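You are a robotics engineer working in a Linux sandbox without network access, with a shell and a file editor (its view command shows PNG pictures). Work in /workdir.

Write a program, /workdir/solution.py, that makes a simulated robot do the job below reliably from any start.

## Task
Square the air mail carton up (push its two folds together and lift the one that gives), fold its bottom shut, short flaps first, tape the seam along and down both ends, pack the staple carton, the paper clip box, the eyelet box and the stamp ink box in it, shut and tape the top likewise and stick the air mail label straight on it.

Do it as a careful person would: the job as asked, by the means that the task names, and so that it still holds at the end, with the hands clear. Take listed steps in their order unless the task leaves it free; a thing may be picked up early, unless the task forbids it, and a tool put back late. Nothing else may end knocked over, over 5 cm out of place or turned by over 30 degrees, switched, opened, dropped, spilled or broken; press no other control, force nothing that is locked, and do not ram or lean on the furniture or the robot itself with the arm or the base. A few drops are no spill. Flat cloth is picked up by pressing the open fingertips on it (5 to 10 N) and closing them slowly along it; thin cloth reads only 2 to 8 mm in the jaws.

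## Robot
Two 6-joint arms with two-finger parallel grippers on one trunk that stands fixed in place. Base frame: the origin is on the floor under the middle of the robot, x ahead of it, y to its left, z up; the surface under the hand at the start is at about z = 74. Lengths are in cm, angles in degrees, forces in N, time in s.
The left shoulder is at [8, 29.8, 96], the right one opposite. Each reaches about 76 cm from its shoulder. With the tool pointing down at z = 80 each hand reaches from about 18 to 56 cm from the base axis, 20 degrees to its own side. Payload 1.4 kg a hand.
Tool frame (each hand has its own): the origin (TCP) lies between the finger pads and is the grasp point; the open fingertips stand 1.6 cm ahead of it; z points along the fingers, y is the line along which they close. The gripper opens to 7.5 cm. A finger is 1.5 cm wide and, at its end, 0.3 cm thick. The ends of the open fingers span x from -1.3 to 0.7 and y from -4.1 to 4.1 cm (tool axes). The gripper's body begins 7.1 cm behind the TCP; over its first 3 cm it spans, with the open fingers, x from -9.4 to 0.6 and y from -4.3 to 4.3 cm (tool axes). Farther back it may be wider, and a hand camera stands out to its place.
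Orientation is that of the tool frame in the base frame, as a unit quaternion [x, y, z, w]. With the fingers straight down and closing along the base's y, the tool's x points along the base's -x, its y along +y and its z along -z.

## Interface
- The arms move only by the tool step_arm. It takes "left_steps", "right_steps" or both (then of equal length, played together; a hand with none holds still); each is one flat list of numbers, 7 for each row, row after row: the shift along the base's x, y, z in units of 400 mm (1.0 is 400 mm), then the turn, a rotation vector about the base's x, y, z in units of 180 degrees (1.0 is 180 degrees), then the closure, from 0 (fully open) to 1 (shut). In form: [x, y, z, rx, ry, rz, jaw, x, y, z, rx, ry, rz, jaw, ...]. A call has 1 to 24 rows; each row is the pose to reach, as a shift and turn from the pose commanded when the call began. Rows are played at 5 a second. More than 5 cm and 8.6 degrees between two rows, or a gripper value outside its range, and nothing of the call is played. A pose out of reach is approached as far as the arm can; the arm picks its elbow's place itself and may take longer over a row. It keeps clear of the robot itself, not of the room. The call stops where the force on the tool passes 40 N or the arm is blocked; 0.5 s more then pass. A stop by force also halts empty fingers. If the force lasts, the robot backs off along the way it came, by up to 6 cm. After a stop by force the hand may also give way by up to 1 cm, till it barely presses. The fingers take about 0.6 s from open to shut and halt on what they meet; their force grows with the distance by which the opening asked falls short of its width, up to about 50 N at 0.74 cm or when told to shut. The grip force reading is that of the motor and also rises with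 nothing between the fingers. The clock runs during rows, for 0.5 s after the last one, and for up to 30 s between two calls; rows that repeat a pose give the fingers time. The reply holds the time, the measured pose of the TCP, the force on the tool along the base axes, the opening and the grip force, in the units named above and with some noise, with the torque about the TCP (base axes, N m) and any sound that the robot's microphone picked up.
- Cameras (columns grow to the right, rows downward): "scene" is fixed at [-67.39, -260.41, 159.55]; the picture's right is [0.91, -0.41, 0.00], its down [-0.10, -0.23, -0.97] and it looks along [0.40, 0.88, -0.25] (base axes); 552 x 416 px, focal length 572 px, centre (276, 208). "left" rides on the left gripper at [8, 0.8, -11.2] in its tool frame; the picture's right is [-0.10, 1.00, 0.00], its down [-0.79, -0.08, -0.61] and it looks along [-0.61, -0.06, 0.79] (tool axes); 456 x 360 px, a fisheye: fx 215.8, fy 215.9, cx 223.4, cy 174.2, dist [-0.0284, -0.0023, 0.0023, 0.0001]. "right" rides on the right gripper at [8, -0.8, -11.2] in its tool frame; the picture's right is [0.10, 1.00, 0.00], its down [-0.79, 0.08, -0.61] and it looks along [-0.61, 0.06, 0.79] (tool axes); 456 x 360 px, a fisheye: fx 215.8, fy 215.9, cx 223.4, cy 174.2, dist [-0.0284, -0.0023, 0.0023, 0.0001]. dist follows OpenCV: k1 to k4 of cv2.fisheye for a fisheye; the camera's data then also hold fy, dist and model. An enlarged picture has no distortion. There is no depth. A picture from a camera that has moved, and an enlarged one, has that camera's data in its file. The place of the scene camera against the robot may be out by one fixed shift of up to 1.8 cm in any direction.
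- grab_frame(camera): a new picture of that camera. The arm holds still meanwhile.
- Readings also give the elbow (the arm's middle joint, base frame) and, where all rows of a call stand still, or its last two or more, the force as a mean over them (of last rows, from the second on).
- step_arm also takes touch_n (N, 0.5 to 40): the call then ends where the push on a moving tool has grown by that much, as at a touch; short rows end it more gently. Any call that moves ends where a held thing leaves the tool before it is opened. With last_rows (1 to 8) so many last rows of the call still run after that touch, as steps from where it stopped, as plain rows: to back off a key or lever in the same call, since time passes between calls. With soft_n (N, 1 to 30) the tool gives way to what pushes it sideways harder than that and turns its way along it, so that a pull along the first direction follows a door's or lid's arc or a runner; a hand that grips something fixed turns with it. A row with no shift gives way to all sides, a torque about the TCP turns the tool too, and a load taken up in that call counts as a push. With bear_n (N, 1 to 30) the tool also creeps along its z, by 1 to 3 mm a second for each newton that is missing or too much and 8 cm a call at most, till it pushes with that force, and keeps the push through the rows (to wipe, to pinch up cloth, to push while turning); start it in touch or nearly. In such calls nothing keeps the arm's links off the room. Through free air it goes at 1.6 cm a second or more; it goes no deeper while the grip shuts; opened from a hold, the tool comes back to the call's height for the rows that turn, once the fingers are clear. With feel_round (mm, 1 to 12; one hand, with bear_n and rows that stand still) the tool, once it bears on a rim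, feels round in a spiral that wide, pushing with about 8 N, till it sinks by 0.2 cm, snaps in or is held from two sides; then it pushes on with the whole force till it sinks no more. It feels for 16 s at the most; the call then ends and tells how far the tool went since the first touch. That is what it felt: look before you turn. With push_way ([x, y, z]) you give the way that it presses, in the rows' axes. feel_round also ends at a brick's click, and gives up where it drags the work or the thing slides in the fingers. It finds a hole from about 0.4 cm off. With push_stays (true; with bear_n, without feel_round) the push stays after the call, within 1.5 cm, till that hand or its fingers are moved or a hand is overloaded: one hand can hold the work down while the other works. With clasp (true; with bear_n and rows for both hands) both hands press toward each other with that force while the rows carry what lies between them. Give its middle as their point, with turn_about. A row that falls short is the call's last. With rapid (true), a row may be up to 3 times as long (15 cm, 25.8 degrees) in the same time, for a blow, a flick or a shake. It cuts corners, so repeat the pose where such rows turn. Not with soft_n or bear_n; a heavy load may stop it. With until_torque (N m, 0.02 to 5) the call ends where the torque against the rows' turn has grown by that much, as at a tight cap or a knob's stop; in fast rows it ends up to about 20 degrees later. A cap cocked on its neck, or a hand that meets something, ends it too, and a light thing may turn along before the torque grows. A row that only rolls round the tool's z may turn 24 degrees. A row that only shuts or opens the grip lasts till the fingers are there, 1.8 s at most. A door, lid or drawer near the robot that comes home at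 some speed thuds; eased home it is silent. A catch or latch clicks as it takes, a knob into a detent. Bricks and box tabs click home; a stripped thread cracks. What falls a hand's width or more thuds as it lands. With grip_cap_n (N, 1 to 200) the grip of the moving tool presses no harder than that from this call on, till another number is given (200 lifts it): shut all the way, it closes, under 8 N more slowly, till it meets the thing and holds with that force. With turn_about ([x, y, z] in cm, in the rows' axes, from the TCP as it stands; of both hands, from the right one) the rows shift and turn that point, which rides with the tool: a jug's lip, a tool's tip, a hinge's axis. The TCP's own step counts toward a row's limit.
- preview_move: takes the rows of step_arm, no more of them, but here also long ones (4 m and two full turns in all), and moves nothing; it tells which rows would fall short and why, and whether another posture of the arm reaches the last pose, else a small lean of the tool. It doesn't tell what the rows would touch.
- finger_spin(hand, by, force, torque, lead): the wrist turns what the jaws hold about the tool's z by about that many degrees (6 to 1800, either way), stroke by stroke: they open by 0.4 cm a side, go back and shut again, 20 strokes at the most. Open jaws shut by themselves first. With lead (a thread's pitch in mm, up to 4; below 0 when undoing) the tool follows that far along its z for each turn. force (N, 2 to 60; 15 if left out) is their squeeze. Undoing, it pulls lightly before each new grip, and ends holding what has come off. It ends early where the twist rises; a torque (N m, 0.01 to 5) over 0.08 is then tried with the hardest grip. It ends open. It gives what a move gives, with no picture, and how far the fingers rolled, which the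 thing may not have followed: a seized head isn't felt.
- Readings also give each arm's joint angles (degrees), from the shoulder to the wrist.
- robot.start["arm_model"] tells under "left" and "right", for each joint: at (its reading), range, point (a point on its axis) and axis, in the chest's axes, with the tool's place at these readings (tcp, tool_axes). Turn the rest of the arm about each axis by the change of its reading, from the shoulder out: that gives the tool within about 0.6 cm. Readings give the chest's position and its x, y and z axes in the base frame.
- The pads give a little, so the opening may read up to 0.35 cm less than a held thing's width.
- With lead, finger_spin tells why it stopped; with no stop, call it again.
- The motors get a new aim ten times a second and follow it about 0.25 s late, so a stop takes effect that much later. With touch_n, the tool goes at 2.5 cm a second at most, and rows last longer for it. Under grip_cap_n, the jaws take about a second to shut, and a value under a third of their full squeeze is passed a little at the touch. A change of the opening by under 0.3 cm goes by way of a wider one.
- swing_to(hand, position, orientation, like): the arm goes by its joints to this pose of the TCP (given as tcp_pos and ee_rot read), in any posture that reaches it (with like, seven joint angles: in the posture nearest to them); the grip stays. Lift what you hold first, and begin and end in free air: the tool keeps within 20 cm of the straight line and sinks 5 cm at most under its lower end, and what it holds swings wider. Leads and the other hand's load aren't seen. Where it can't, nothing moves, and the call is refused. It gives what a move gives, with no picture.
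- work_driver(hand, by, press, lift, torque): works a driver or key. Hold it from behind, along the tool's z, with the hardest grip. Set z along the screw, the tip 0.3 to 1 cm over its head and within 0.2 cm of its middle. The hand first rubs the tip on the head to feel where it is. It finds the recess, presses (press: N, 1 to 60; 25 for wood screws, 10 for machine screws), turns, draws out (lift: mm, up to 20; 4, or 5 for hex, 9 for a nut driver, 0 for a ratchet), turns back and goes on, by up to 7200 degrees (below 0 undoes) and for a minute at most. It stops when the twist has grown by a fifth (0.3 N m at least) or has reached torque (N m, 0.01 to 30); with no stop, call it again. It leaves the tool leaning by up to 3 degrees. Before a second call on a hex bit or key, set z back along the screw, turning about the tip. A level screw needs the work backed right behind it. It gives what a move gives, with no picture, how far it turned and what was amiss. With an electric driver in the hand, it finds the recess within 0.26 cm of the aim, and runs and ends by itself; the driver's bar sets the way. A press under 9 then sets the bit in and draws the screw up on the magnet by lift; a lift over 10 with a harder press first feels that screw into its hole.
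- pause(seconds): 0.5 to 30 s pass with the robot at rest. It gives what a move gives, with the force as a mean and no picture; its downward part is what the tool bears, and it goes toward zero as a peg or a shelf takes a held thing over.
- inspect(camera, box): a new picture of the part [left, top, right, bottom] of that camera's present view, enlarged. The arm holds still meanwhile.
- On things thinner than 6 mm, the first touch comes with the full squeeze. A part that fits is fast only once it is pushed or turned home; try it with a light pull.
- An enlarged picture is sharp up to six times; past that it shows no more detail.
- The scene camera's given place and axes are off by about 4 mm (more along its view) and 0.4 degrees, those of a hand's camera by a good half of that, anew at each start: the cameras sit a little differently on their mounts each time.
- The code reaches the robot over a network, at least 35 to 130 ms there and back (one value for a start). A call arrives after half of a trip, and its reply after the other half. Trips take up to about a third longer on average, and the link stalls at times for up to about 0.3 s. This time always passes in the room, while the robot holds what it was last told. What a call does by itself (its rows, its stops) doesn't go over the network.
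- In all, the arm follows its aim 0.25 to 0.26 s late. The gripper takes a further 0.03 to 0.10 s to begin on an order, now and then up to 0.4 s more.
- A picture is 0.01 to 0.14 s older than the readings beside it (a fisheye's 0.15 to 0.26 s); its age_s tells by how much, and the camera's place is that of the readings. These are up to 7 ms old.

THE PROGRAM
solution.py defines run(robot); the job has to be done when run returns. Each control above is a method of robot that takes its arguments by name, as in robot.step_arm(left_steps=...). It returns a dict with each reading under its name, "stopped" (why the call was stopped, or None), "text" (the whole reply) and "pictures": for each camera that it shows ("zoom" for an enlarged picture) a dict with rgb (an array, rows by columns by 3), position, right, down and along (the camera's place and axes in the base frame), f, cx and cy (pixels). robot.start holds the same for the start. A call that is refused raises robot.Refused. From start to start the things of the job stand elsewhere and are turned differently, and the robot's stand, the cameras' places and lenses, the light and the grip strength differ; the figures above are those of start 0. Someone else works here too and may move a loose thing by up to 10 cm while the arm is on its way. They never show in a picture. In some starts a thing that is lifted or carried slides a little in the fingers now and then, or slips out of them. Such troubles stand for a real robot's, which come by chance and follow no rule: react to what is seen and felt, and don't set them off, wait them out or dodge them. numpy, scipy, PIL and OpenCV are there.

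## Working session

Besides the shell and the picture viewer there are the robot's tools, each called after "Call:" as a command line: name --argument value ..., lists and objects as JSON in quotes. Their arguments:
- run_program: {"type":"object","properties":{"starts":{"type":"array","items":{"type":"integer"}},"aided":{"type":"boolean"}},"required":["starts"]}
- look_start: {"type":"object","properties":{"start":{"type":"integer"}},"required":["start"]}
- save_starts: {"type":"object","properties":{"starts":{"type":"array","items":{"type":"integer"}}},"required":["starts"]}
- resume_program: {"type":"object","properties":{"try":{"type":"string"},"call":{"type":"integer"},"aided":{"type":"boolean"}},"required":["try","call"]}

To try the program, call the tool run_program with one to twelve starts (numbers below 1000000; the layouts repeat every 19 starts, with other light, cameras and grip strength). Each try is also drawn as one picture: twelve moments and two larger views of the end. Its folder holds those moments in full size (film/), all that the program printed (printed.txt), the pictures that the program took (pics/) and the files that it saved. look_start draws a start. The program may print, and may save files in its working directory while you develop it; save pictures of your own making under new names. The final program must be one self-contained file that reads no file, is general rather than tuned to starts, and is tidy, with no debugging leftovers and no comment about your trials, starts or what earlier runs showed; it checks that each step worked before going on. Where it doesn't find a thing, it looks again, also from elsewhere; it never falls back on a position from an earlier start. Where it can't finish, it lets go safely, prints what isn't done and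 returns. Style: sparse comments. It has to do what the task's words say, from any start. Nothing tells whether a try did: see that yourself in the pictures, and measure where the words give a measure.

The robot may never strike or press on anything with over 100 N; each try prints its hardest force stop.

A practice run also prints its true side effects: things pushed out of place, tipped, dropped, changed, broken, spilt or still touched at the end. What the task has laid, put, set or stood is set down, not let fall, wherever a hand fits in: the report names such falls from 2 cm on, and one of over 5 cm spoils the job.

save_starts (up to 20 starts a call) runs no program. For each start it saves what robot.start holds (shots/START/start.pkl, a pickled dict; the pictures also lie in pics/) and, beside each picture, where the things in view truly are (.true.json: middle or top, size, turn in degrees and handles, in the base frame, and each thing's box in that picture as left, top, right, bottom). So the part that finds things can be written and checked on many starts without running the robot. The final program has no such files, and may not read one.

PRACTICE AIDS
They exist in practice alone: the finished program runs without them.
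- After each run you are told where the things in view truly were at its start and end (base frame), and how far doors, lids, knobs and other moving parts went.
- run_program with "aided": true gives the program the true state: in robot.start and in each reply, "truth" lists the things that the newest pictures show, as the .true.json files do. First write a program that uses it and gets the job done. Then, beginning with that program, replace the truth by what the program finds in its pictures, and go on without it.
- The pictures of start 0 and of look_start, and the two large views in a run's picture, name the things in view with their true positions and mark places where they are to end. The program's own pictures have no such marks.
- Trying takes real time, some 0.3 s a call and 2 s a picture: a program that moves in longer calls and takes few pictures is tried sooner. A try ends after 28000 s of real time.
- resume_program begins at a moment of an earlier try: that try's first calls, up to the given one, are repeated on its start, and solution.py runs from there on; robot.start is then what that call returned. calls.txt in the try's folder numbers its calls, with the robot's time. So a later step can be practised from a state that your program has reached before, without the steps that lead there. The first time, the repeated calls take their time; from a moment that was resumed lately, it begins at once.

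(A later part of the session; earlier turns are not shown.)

View /workdir/runs/045_start39/film.png

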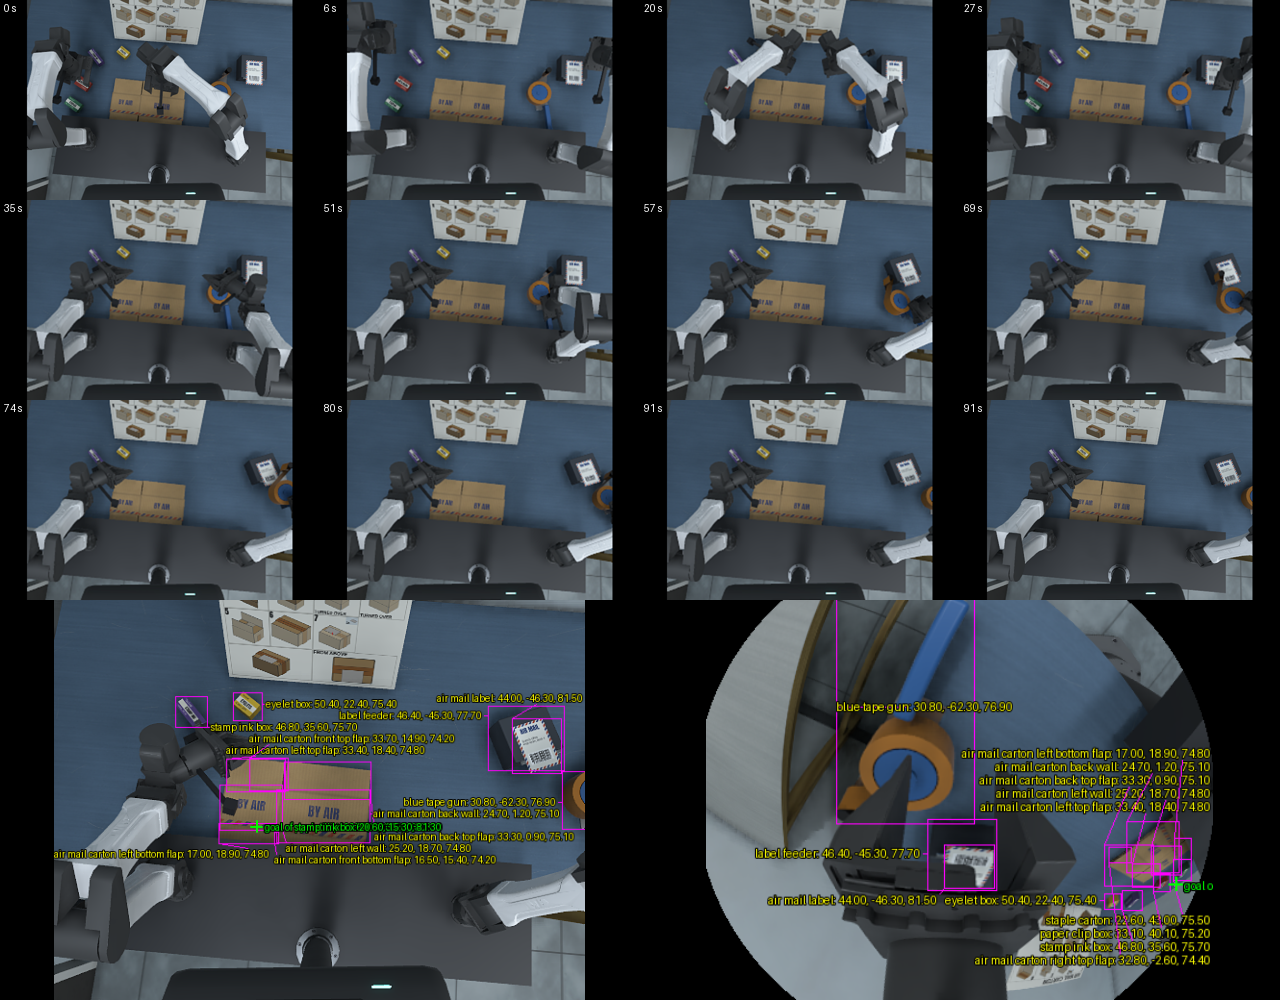

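```bash
cd /workdir; ls; wc -l src/*.py dev/*.py
```

```text
__pycache__
dev
dry.sh
lg.sh
mk.sh
mont.py
pics
runs
shots
show.sh
solution.py
src
start0
tools_truth.py
   315 src/a_core.py
    99 src/b_things.py
   159 src/c_room.py
   264 src/d_eyes.py
   107 src/e_bench.py
   205 src/f_carry.py
   163 src/g_carton.py
     6 src/y_run.py
   207 src/z_dev.py
    34 dev/cal1.py
    17 dev/cal2.py
    38 dev/cal3.py
    26 dev/cal4.py
    13 dev/cal5.py
    24 dev/cal6.py
     8 dev/cal7.py
     6 dev/calib_load.py
    18 dev/clasp2.py
    34 dev/clasp_search.py
    26 dev/colours.py
    21 dev/colours2.py
    14 dev/colours3.py
    17 dev/colours4.py
    54 dev/dry.py
    25 dev/e1.py
    34 dev/e10.py
    26 dev/e11.py
    14 dev/e12.py
    32 dev/e13.py
    25 dev/e14.py
    14 dev/e15.py
    14 dev/e16.py
    34 dev/e17.py
     8 dev/e18.py
    75 dev/e19.py
    67 dev/e2.py
    25 dev/e20.py
    30 dev/e21.py
    18 dev/e22.py
    67 dev/e3.py
    50 dev/e4.py
    60 dev/e5.py
   135 dev/e6.py
   136 dev/e7.py
    19 dev/e8.py
    39 dev/e9.py
    27 dev/fake.py
    37 dev/geo.py
    33 dev/gun2.py
    19 dev/gun_geo.py
    27 dev/gun_search.py
    19 dev/kin.py
    26 dev/layouts.py
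   175 dev/lib1.py
    76 dev/lib2.py
    22 dev/ov.py
    21 dev/ov2.py
     8 dev/pack_search.py
     1 dev/r1.py
    18 dev/spin_search.py
    44 dev/survey_design.py
    45 dev/sv.py
    25 dev/tables.py
    19 dev/tape_search.py
  3464 total
```

```bash
cd /workdir; cat src/a_core.py src/b_things.py src/c_room.py
```

```text
"""Erect, tape, pack, shut and label an air mail carton with two arms."""
import copy
import functools
import itertools

import cv2
import numpy as np
from scipy.linalg import block_diag
from scipy.spatial.distance import cdist
from scipy.spatial.transform import Rotation

X, Y, Z = np.eye(3)
HANDS = ("left", "right")
SIDE = {"left": 1.0, "right": -1.0}
OTHER = {"left": "right", "right": "left"}
TABLE = 74.0


class Failed(Exception):
    """A step that did not work and cannot be mended."""


def vec(*a):
    return np.array(a, float)


def unit(v):
    v = np.asarray(v, float)
    return v / np.linalg.norm(v)


def rot(axis, degrees):
    return cv2.Rodrigues(unit(axis) * np.radians(degrees))[0]


def turn(rotation_vector):
    return cv2.Rodrigues(np.radians(rotation_vector))[0]


def rotvec(R):
    return Rotation.from_matrix(R).as_rotvec(degrees=True)


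def wrap(angle, period=360.0):
    return (angle + period / 2) % period - period / 2


def heading(v):
    return np.degrees(np.arctan2(v[1], v[0]))


def flat(degrees):
    return vec(np.cos(np.radians(degrees)), np.sin(np.radians(degrees)), 0)


def frame(z, x):
    """Axes with z as given and x as near as possible to the given one."""
    z = unit(z)
    x = unit(x - z * np.dot(x, z))
    return np.column_stack([x, np.cross(z, x), z])


def down(yaw=0.0, lean=0.0):
    """Fingers down with the camera behind them; a lean lifts the tips toward the yaw."""
    return rot(Z, yaw) @ rot(Y, -lean) @ frame(-Z, -X)


class Pose:
    """A rigid placement: position p and axes R."""

    def __init__(self, p=(0, 0, 0), R=np.eye(3)):
        self.p, self.R = np.array(p, float), np.array(R, float)

    def __matmul__(self, other):
        if isinstance(other, Pose):
            return Pose(self.p + self.R @ other.p, self.R @ other.R)
        return self.p + np.asarray(other, float) @ self.R.T

    def inv(self):
        return Pose(-self.R.T @ self.p, self.R.T)

    def shifted(self, d):
        return Pose(self.p + d, self.R)

    def turned(self, axis, degrees, about=None):
        Q = rot(axis, degrees)
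        about = self.p if about is None else np.asarray(about, float)
        return Pose(about + Q @ (self.p - about), Q @ self.R)

    def toward(self, other, t):
        return Pose(self.p + t * (other.p - self.p), turn(t * rotvec(other.R @ self.R.T)) @ self.R)

    def gap(self, other):
        return np.linalg.norm(other.p - self.p), np.linalg.norm(rotvec(other.R @ self.R.T))


# ---------------------------------------------------------------- arm model

UPPER, FORE, FORE_BEND = 26.4, np.hypot(24.5, 6.0), np.degrees(np.arctan2(6.0, 24.5))
STIFFNESS = vec(80, 80, 80, 10, 10, 10)
FRICTION = vec(0.27, 0.52, 0.52, 0.4, 0.43, 0.37)
TIP = vec(-0.2, 0, 1.6)
OPEN = 7.5
LIMITS = np.array([[-148, 148], [-88, 118], [22, 175], [-88, 88], [2, 178], [-118, 118]], float)


def joints(hand, pose):
    """The six joint angles for a tool pose, and the arm's spare length."""
    x, _, z = pose.R.T
    wrist = pose.p - 16.63 * z - 4.4 * x - vec(6, 30 * SIDE[hand], 96)
    q1 = heading(wrist)
    out, side = flat(q1), flat(q1 + 90)
    pitch = np.degrees(np.arctan2(-z[2], z @ out))
    swing = np.degrees(np.arcsin(np.clip(z @ side, -1, 1)))
    r = wrist @ out - 2 - 7.4 * np.cos(np.radians(pitch))
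    h = wrist[2] + 7.4 * np.sin(np.radians(pitch))
    d = np.hypot(r, h)
    bend = np.degrees(np.arccos(np.clip((d * d - UPPER ** 2 - FORE ** 2) / (2 * UPPER * FORE), -1, 1)))
    q2 = np.degrees(np.arctan2(r, h) - np.arctan2(FORE * np.sin(np.radians(bend)),
                                                  UPPER + FORE * np.cos(np.radians(bend))))
    q3 = bend + FORE_BEND
    q4 = wrap(pitch - (q2 + q3 - 90))
    rest = rot(Z, q1) @ rot(Y, pitch) @ rot(Z, swing) @ frame(X, -Z)
    roll = heading(rest.T @ x)
    return vec(q1, q2, q3, q4, 90 + swing, roll), UPPER + FORE - d


def chain(hand, q):
    """The tool pose at these joint angles, with each joint's place and axis."""
    base, plane = vec(6, 30 * SIDE[hand], 96), rot(Z, q[0])
    shoulder = base + 2 * plane[:, 0]
    elbow = shoulder + UPPER * (plane @ rot(Y, q[1]))[:, 2]
    knuckle = elbow + FORE * (plane @ rot(Y, q[1] + q[2] - FORE_BEND))[:, 2]
    link = plane @ rot(Y, q[1] + q[2] + q[3] - 90)
    wrist = knuckle + 7.4 * link[:, 0]
    R = link @ rot(Z, q[4] - 90) @ frame(X, -Z) @ rot(Z, q[5])
    places = np.array([base, shoulder, elbow, knuckle, wrist, wrist])
    axes = np.array([Z, plane[:, 1], plane[:, 1], plane[:, 1], link[:, 2], R[:, 2]])
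    return Pose(wrist + 16.63 * R[:, 2] + 4.4 * R[:, 0], R), places, axes


def tip(point, R):
    """The tool pose that has the fingertips at the point."""
    return Pose(point - R @ TIP, R)


def margin(hand, pose):
    """How many degrees the pose keeps from the nearest joint stop or from full stretch."""
    q, spare = joints(hand, pose)
    room = np.minimum(q - LIMITS[:, 0], LIMITS[:, 1] - q)
    room[4] -= 8
    return min(room.min(), 8 * spare)


def twist(place, axis, about):
    """The shift and turn of a point for one degree round an axis through a place."""
    return np.r_[np.radians(np.cross(axis, about - place)), axis]


class Flaws:
    """How far an arm truly is from its readings: joint offsets, its base's shift and tilt, its camera's seat."""

    SPREAD = vec(0.6, 1.0, 0.8, 2.4, 0.9, 2.4, 0.45, 0.5, 0.4, 0.3, 0.5, 0.2, 0.2, 0.25, 0.3, 0.3, 0.3)

    def __init__(self, hand, values=np.zeros(17)):
        self.hand, self.values = hand, values
        self.foot = vec(6, 30 * SIDE[hand], 96)
        usual, places, axes = chain(hand, joints(hand, Pose((38, 22 * SIDE[hand], 84), down()))[0])
        turns = [(p, a) for p, a in zip(places, axes)] + [(self.foot, X), (self.foot, Y)]
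        self.made_up = np.array([twist(p, a, usual.p)[:3] for p, a in turns])
        tilt = vec(*values[9:11] + (-0.25 * SIDE[hand], -0.9), 0)
        shift = values[6:9] + (0, 0.4 * SIDE[hand], 0.15) - np.r_[values[:6], tilt[:2]] @ self.made_up
        self.base = Pose(self.foot + shift, turn(tilt)) @ Pose(-self.foot)
        self.seat = Pose(values[11:14], turn(values[14:]))

    def offsets(self, q):
        pose, places, axes = chain(self.hand, q)
        weight = np.einsum("ij,ij->i", axes, np.cross(pose @ (-3.5, 0, -11) - places, -0.1 * Z))
        return self.values[:6] + weight * (0, 0, 0, 0.45, 1.0, 1.0) + (0, 0.7, 0, 0, 0, 0)

    def true(self, read):
        q = joints(self.hand, read)[0]
        return self.base @ chain(self.hand, q + self.offsets(q))[0]

    def levers(self, tool, camera):
        """How each of the values shifts and turns the camera."""
        _, places, axes = chain(self.hand, joints(self.hand, tool)[0])
        turns = [(p, a) for p, a in zip(places, axes)] + [(self.foot, X), (self.foot, Y)]
        turns = np.array([twist(p, a, camera.p) for p, a in turns]) - np.pad(self.made_up, ((0, 0), (0, 3)))
        return np.vstack([turns[:6], np.eye(3, 6), turns[6:], np.kron(np.eye(2), camera.R.T)]).T

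    def command(self, pose, forces, trail):
        """The command under which the soft arm stands at the pose and exerts these (force, tool point) pairs.

        The trail is dragged behind the joints, to tell which way friction acts. At a joint's stop the first
        pair's point keeps its place and the orientation gives way."""
        pose, point = self.base.inv() @ pose, forces[0][1]
        q = joints(self.hand, pose)[0]
        reached, places, axes = chain(self.hand, q)
        torques = sum(np.einsum("ij,ij->i", axes, np.cross((pose @ at - places) / 100, force)) for force, at in forces)
        q = q - self.offsets(q) + np.degrees(torques / STIFFNESS)
        trail[:] = np.clip(trail, q - 0.5, q + 0.5)
        q = q + 2 * FRICTION * (q - trail)
        goal = chain(self.hand, q)[0] @ point + pose @ point - reached @ point
        for _ in range(10):
            q = np.clip(q, *LIMITS.T)
            reached, places, axes = chain(self.hand, q)
            miss = goal - reached @ point
            if np.linalg.norm(miss) < 0.02:
                break
            levers = np.cross(axes, reached @ point - places) * ((q > LIMITS[:, 0]) & (q < LIMITS[:, 1]))[:, None]
            q = q + np.degrees(levers @ np.linalg.solve(levers.T @ levers + 9 * np.eye(3), miss))
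        return reached


class Arms:
    """Moves both arms. A waypoint is a pose, or a pose and the force that the hand is to exert there."""

    def __init__(self, robot):
        self.robot = robot
        self.last = robot.start
        self.flaws = {h: Flaws(h) for h in HANDS}
        self.want = {h: self.pose(h) for h in HANDS}
        self.told = {h: self.read(h) for h in HANDS}
        self.trail = {h: joints(h, self.read(h))[0] for h in HANDS}
        self.push = {h: np.zeros(3) for h in HANDS}
        self.point = {h: TIP for h in HANDS}
        self.load = {h: (np.zeros(3), TIP) for h in HANDS}
        self.opening = {h: OPEN for h in HANDS}

    def read(self, hand):
        return Pose(self.last[hand + "_tcp_pos"], Rotation.from_quat(self.last[hand + "_ee_rot"]).as_matrix())

    def pose(self, hand):
        return self.flaws[hand].true(self.read(hand))

    def tip(self, hand):
        return self.pose(hand) @ TIP

    def force(self, hand):
        return np.array(self.last.get(hand + "_mean force", self.last[hand + "_force"]))

    def width(self, hand):
        return self.last[hand + "_gripper_width"]

    def wait(self, seconds=0.5):
        self.last = self.robot.pause(seconds=seconds)

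    def move(self, left=None, right=None, speed=20.0, spin=40.0, opening=None, hold=0, **options):
        """Go through one waypoint or a list of them a hand; returns why that was cut short, or None."""
        paths = {h: p if isinstance(p, list) else [p] for h, p in zip(HANDS, (left, right)) if p is not None}
        legs = max(len(p) for p in paths.values())
        for h, p in paths.items():
            p = [w if isinstance(w, tuple) else (w, np.zeros(3)) for w in p]
            paths[h] = [(self.want[h], self.push[h])] + p + p[-1:] * (legs - len(p))
            asked = opening.get(h) if isinstance(opening, dict) else opening
            self.opening[h] = self.opening[h] if asked is None else asked

        def lasts(a, b):
            far, angle = a[0].gap(b[0])
            return max(far / speed, angle / spin, np.linalg.norm(b[1] - a[1]) / (3 * speed), 1e-6)

        ends = np.cumsum([0] + [max(lasts(p[i], p[i + 1]) for p in paths.values()) for i in range(legs)])
        marks = [0.0]
        for end in ends[1:]:
            if end - marks[-1] > 0.12 or end == ends[-1]:
                marks += list(np.linspace(marks[-1], end, max(int(np.ceil((end - marks[-1]) * 5 - 1e-6)), 1) + 1)[1:])
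        rows, before = [], self.told
        for t in marks[1:] + marks[-1:] * hold:
            i = int(np.clip(np.searchsorted(ends, t - 1e-9) - 1, 0, legs - 1))
            share = min((t - ends[i]) / (ends[i + 1] - ends[i]), 1.0)
            row = {}
            for h, p in paths.items():
                push = p[i][1] + share * (p[i + 1][1] - p[i][1])
                row[h] = self.flaws[h].command(p[i][0].toward(p[i + 1][0], share),
                                               [(push, self.point[h]), self.load[h]], self.trail[h])
            parts = max(int(max(np.divide(before[h].gap(row[h]), (4.9, 8.5)))) + 1 for h in row)
            rows += [{h: before[h].toward(row[h], (k + 1) / parts) for h in row} for k in range(parts)]
            before = row
        why = self._play(rows, options)
        for h, p in paths.items():
            self.want[h], self.push[h] = (self.pose(h), np.zeros(3)) if why else p[-1]
        return why

    def _play(self, rows, options):
        size = -(-len(rows) // -(-len(rows) // 24))
        for first in range(0, len(rows), size):
            part = {h: [row[h] for row in rows[first:first + size]] for h in rows[0]}
            steps = {h + "_steps": [float(v) for pose in poses for v in
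                                    (*(pose.p - self.told[h].p) / 40, *rotvec(pose.R @ self.told[h].R.T) / 180,
                                     1 - self.opening[h] / OPEN)] for h, poses in part.items()}
            self.last = self.robot.step_arm(**steps, **options)
            short = [h for h in part if any(k.startswith(h + " hand out of reach") for k in self.last)]
            why = self.last["stopped"] or ("out of reach" if short else None)
            for h, poses in part.items():
                if h in short or "the measured one" in (why or ""):
                    self.told[h] = self.read(h)
                elif why:
                    way = [a.toward(b, t) for a, b in zip([self.told[h]] + poses, poses) for t in np.linspace(0, 1, 21)]
                    self.told[h] = min(way, key=lambda p: np.dot(p.gap(self.read(h)), (1.0, 0.2)))
                else:
                    self.told[h] = poses[-1]
            if why:
                return why
        return None

    def go(self, hand, path, **options):
        return self.move(**{hand: path}, **options)

    def shift(self, hand, by, **options):
        return self.go(hand, self.want[hand].shifted(by), **options)

    def grip(self, hand, opening, **options):
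        self.go(hand, (self.want[hand], self.push[hand]), opening=opening, **options)
        return self.width(hand)


# ---------------------------------------------------------------- the things, as sets of boxes

LENGTH, WIDTH, CARD, FLAP = 21.0, 14.0, 0.38, 7.1
ROLL, LEANING = vec(-10.65, 5.95, 0), rot(Y, 28)
BOXES = {"staple carton": ("green", (7.5, 4.5, 3.0)), "stamp ink box": ("purple", (8.5, 3.4, 3.4)),
         "paper clip box": ("red", (7.0, 5.0, 2.4)), "eyelet box": ("yellow", (5.5, 4.0, 2.8))}


def box(middle, size, R=np.eye(3)):
    """A box as the 3 x 4 map of the cube from -1 to 1."""
    return np.column_stack([R * np.array(size) / 2, middle])


def drum(middle, radius, height, count):
    half = np.pi / count / 2
    return [box(middle, (2 * radius * np.cos(half), 2 * radius * np.sin(half), height), rot(Z, 180 * k / count))
            for k in range(count)]


def carton_boxes(shape):
    """x runs along the seam, z from the bottom to the top.

    Shape: the corners' angle, then the angles of the bottom and of the top flaps, long and short by turns."""
    a, b = vec(-LENGTH / 2, -WIDTH / 2, 0), vec(LENGTH / 2, -WIDTH / 2, 0)
    side = WIDTH * flat(180 - shape[0])
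    corners = [a, b, b + side, a + side]
    boxes = []
    for k in range(4):
        along = corners[(k + 1) % 4] - corners[k]
        length = np.linalg.norm(along)
        along = along / length
        out, hinge = vec(along[1], -along[0], 0), 4.65 if k % 2 else 5.05
        middle = corners[k] + along * length / 2 + out * CARD / 2
        boxes.append(box(middle, (length + 0.3, CARD, 2 * hinge), np.column_stack([along, out, Z])))
        for up, angle in ((-Z, shape[1 + k]), (Z, shape[5 + k])):
            c, s = np.cos(np.radians(angle)), np.sin(np.radians(angle))
            way = c * up - s * out
            boxes.append(box(middle + hinge * up + way * FLAP / 2, (length - 0.2, CARD, FLAP),
                             np.column_stack([along, c * out + s * up, way])))
    return boxes


def gun_boxes(_):
    """The origin is the roller's middle; x runs from the handle to it and y toward the roll."""
    return (drum(ROLL, 5.33, 4.8, 10) + [box((-4.15, 4.6, 0), (13.6, 0.1, 4.8), rot(Z, -57))]
            + drum(ROLL + 2.42 * Z, 3.62, 0.1, 8) + [box((-23.0, 3.15, -0.25), (12.95, 1.9, 2.7))])


class Thing:
    """A pose, a shape that sets its boxes, each box's colour, and points whose colours tell it from other things.

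    It counts as seen where the share "sure" of its outline is found."""

    def __init__(self, build, colours, sure=0.0, shape=(), probes=()):
        self.build, self.colours, self.sure, self.probes = build, np.array(colours), sure, probes
        self.pose, self.shape = Pose(), np.array(shape, float)

    def at(self, pose=None, shape=None):
        thing = copy.copy(self)
        thing.pose, thing.shape = pose or self.pose, np.array(self.shape if shape is None else shape, float)
        return thing

    def boxes(self):
        boxes = self.pose.R @ np.array(self.build(self.shape))
        boxes[:, :, 3] += self.pose.p
        return boxes

    def stepped(self, step):
        return self.at(Pose(self.pose.p + step[:3], turn(step[3:6]) @ self.pose.R), self.shape + step[6:])


def lattice(xs, ys, zs):
    return np.array(list(itertools.product(xs, ys, zs)), float)


def small_box(name):
    colour, size = BOXES[name]
    return Thing(lambda shape: [box((0, 0, shape[2] / 2), shape)], [colour], 0.42, size,
                 [(lattice((-0.4, 0, 0.4), (-0.36, 0.36), (0.3, 0.8)) * size, [colour])])


CARTON = Thing(carton_boxes, ["card"] * 12, 0.7, [90] + [0] * 8)
FLAT_CARTON = Thing(carton_boxes, ["card"] * 12, 0.7, [2] + [0] * 8, [
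    (lattice((-22, -15, -7, 1, 8), (-6.3,), (-10, -7, 0, 7, 10)), ["card"]),
    (np.vstack([lattice((-27, 13), (-7,), (-9, 0, 9)), lattice((-20, -7, 6), (-7,), (-15, 15))]), ["table"])])
GUN = Thing(gun_boxes, ["orange"] * 11 + ["blue"] * 9, 0.52, probes=[
    ([ROLL + 2.4 * Z + 4.4 * flat(a) for a in range(0, 360, 60)], ["orange"]),
    ([ROLL + 2.4 * Z] + [(x, 3.15, 0) for x in (-28, -26, -24, -21, -19)], ["blue"])])
LABEL = Thing(lambda _: [box((0, 0, 0), (11.4, 7.5, 0.05))], ["white"], 0.6, probes=[
    (lattice((-4.2, 0, 4.2), (-2.6, 0, 2.6), (0,)), ["white"]), (lattice((-7.2, 7.2), (-2.5, 0, 2.5), (0,)), ["dark"]),
    (lattice((-4, 0, 4), (-5.2,), (0,)), ["dark"]), (lattice((-4, 0, 4), (5.2,), (0,)), ["dark"])])
FEEDER = Thing(lambda _: [box((2.6, 0, -3.6), (11.8, 12.0, 7.8))], ["black"])
POSTER = Thing(lambda _: [box(LEANING[:, 2] * 15.5, (0.3, 42.5, 31), LEANING)], ["white"], 0.42, probes=[
    (lattice((0,), (-19, -10, 0, 10, 19), (1.5, 8, 15)) @ LEANING.T, ["white", "card"]),
    (lattice((0,), (-12, -4, 4, 12), (6, 16, 24)) @ LEANING.T, ["card"]),
    (np.vstack([lattice((-2.5,), (-18, -6, 6, 18), (0,)), lattice((0,), (-24, 24), (0,))]), ["table"])])
POSTER_STAND = Thing(lambda _: [box((12, 0, 6), (11, 42.5, 12))], ["white"])


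# ---------------------------------------------------------------- keeping clear of things

def beads(a, b, radius, count):
    return np.column_stack([np.linspace(a, b, count), np.full(count, radius)])


def placed(pose, balls):
    return np.column_stack([pose @ balls[:, :3], balls[:, 3]])


@functools.cache
def hand_balls(hand, opening):
    """The gripper as balls (x, y, z, radius) in the tool frame; the first five are its camera."""
    balls = [[(8.5, 0.8 * SIDE[hand], -11.9, 1.9)], beads((0, 0, -11.9), (6, 0.8 * SIDE[hand], -11.9), 0.8, 4),
             beads((-4.4, 0, -10), (-4.4, 0, -17), 3.1, 3)]
    for side in (-1, 0, 1):
        balls.append(beads((-7.8, 2.7 * side, -8.3), (-0.9, 2.7 * side, -8.3), 2.0, 3))
    for side in (-1, 1):
        for z, flare, thick, count in ((1.3, -0.9, 0.3, 2), (0, -1.9, 0.5, 2), (-1.5, -3.1, 0.7, 3), (-3, -4.9, 1.4, 4),
                                       (-4.4, -7.5, 2.1, 4), (-6, -9.3, 3.2, 4)):
            y, r = side * (opening + thick) / 2, max(thick / 2, 0.3)
            balls.append(beads((0.65 - r, y, z), (flare + r, y, z), r, count))
    return np.vstack(balls)


def arm_balls(hand, pose, opening=0.0):
    """The upper arm (six balls), forearm, wrist and gripper as balls in the base frame."""
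    _, (_, shoulder, elbow, knuckle, wrist, _), axes = chain(hand, joints(hand, pose)[0])
    bend = knuckle - rot(axes[2], FORE_BEND) @ unit(knuckle - elbow) * 24.5
    return np.vstack([beads(shoulder, elbow, 4.2, 6), beads(bend, knuckle, 3.8, 8),
                      beads(wrist, wrist + 5 * axes[4], 3.5, 3), placed(pose, hand_balls(hand, round(opening, 1)))])


def apart(a, b):
    return (cdist(a[:, :3], b[:, :3]) - a[:, None, 3] - b[:, 3]).min()


def clear_of(balls, boxes):
    half = np.linalg.norm(boxes[:, :, :3], axis=1)
    out = np.abs((balls[:, :3] - boxes[:, None, :, 3]) @ (boxes[:, :, :3] / half[:, None])) - half[:, None]
    return (np.linalg.norm(np.maximum(out, 0), axis=2) + np.minimum(out.max(axis=2), 0) - balls[:, 3]).min()


def by_joints(hand, poses, count):
    """So many poses, evenly spread along the joints' straight way through the given ones."""
    q = np.array([joints(hand, pose)[0] for pose in poses])
    along = np.cumsum([0, *np.abs(np.diff(q, axis=0) * (1, 1, 1, 0.7, 0.6, 0.4)).max(axis=1) + 1e-6])
    marks = np.linspace(0, along[-1], count + 1)[1:]
    return [chain(hand, row)[0] for row in np.column_stack([np.interp(marks, along, column) for column in q.T])]


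def facing(hand, yaw, pitch, swing=0.0, roll=0.0):
    """Tool axes: pitched down from the yaw, swung toward the other hand, and rolled."""
    return rot(Z, yaw) @ rot(Y, pitch) @ rot(Z, -SIDE[hand] * swing) @ frame(X, -Z) @ rot(Z, SIDE[hand] * roll)


def stance(hand, x, y, z, yaw, pitch, swing=0.0, roll=0.0):
    """A pose given for the left hand, mirrored for the right."""
    return Pose((x, SIDE[hand] * y, z), facing(hand, SIDE[hand] * yaw, pitch, swing, roll))


HOME = {h: stance(h, 30, 36, 101, 0, 78) for h in HANDS}
FIXTURES = np.array([box((2, 0, 81.5), (28, 90, 7)), box((-4, 0, 110), (14, 14, 50))])
NOTHING = np.zeros((0, 4))


class Room:
    """What stands about, and how the hands get past it."""

    def __init__(self, arms):
        self.arms, self.things = arms, {}
        self.held = {h: NOTHING for h in HANDS}
        self.fixed = {"table": [box((50, 0, 78), (64, 200, 8))], "walls": [box((56, 0, 95), (2, 200, 60), LEANING)]}

    def obstacles(self, but=()):
        boxes = {**self.fixed, **{name: thing.boxes() for name, thing in self.things.items()}}
        return np.concatenate([FIXTURES] + [boxes[name] for name in boxes if name not in but])

    def balls(self, hand, pose, opening=None):
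        opening = self.arms.opening[hand] if opening is None else opening
        return np.vstack([arm_balls(hand, pose, opening), placed(pose, self.held[hand])])

    def gap(self, hand, pose, obstacles, opening=None):
        return clear_of(self.balls(hand, pose, opening)[6:], obstacles)

    def ease(self, hand, path, obstacles, opening=None):
        """The least room that the hand has on this path: to things in cm, to its joints' stops in 8 degrees."""
        poses = [w[0] if isinstance(w, tuple) else w for w in path]
        least = min(margin(hand, pose) for pose in poses) / 8
        return least if least < 0 else min(least, *(self.gap(hand, pose, obstacles, opening) for pose in poses))

    def easiest(self, hand, options, path, but=(), opening=None, enough=2.5):
        """The first option whose path has room enough, or else the one with most, and its room."""
        obstacles, best = self.obstacles(but), (None, -np.inf)
        for option in options:
            ease = self.ease(hand, path(option), obstacles, opening)
            if ease > best[1] + 0.05:
                best = option, ease
            if ease >= enough:
                break
        return best

    def ways(self, hand, goal, opening):
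        """Ways to the goal that keep clear of the room, the simplest first."""
        start, obstacles = self.arms.want[hand], self.obstacles()
        ends = [(pose, self.gap(hand, pose, obstacles, opening) - 0.3, margin(hand, pose)) for pose in (start, goal)]
        least = min(8, ends[0][2] - 1, ends[1][2] - 1)

        def free(pose):
            wanted = min(3.0, *(gap + 0.25 * pose.gap(end)[0] for end, gap, _ in ends))
            return margin(hand, pose) > least and self.gap(hand, pose, obstacles, opening) > wanted

        def offs(pose):
            near = [pose.shifted(by) for by in (7 * Z, 13 * Z, -7 * pose.R[:, 2], 8 * SIDE[hand] * Y + 5 * Z)]
            return [[]] + [[off] for off in near if all(free(p) for p in by_joints(hand, [pose, off], 3))]

        pairs = [(a, b) for a in offs(start) for b in offs(goal)]
        vias = sorted((a + middle + b for a, b in pairs for middle in ([], [HOME[hand]])), key=len)
        dice = np.random.default_rng(0)
        between = (joints(hand, start)[0] + joints(hand, goal)[0]) / 2
        for k in range(len(vias) + 150):
            if k >= len(vias):
                a, b = pairs[dice.integers(len(pairs))]
                q = np.clip(between + dice.normal((0, -15, 0, -10, 0, 0), (25, 15, 20, 25, 25, 30)), *LIMITS.T)
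                vias.append(a + [chain(hand, q)[0]] + b)
            if all(free(pose) for pose in vias[k]):
                way = by_joints(hand, [start] + vias[k] + [goal], 20)
                if all(free(way[i]) for i in np.argsort(np.arange(20) * 7 % 20)):
                    yield way

    def travel(self, left=None, right=None, opening=None, **options):
        """Takes the hands to these poses through free air."""
        arms = self.arms
        goals = {h: goal for h, goal in zip(HANDS, (left, right)) if goal is not None}
        asked = opening if isinstance(opening, dict) else {h: opening for h in goals}
        wide = {h: max(arms.opening[h], asked.get(h) or 0) for h in HANDS}
        finders = {h: self.ways(h, goals[h], wide[h]) if h in goals else iter([[arms.want[h]]]) for h in HANDS}
        first = {h: self.balls(h, arms.want[h], wide[h]) for h in HANDS}
        last = {h: self.balls(h, goals.get(h, arms.want[h]), wide[h]) for h in HANDS}
        wanted = min(2.5, apart(*first.values()) - 0.3, apart(*last.values()) - 0.3)
        found = {h: [] for h in HANDS}
        for _ in range(12):
            for h in HANDS:
                found[h] += [(way, [self.balls(h, p, wide[h]) for p in way]) for way in itertools.islice(finders[h], 1)]
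            for (way_l, balls_l), (way_r, balls_r) in itertools.product(found["left"], found["right"]):
                ways = {"left": way_l, "right": way_r}
                for order, pairs in (([HANDS], zip(balls_l, balls_r) if len(goals) > 1 else None),
                                     ([["left"], ["right"]], [(b, first["right"]) for b in balls_l] + [(last["left"], b) for b in balls_r]),
                                     ([["right"], ["left"]], [(first["left"], b) for b in balls_r] + [(b, last["right"]) for b in balls_l])):
                    if pairs is not None and all(apart(a, b) > wanted for a, b in pairs):
                        for hands in order:
                            paths = {h: ways[h] for h in hands if h in goals}
                            why = paths and arms.move(**paths, opening=asked, **options)
                            if why:
                                return why
                        return None
        raise Failed("no free way for the hands")
```

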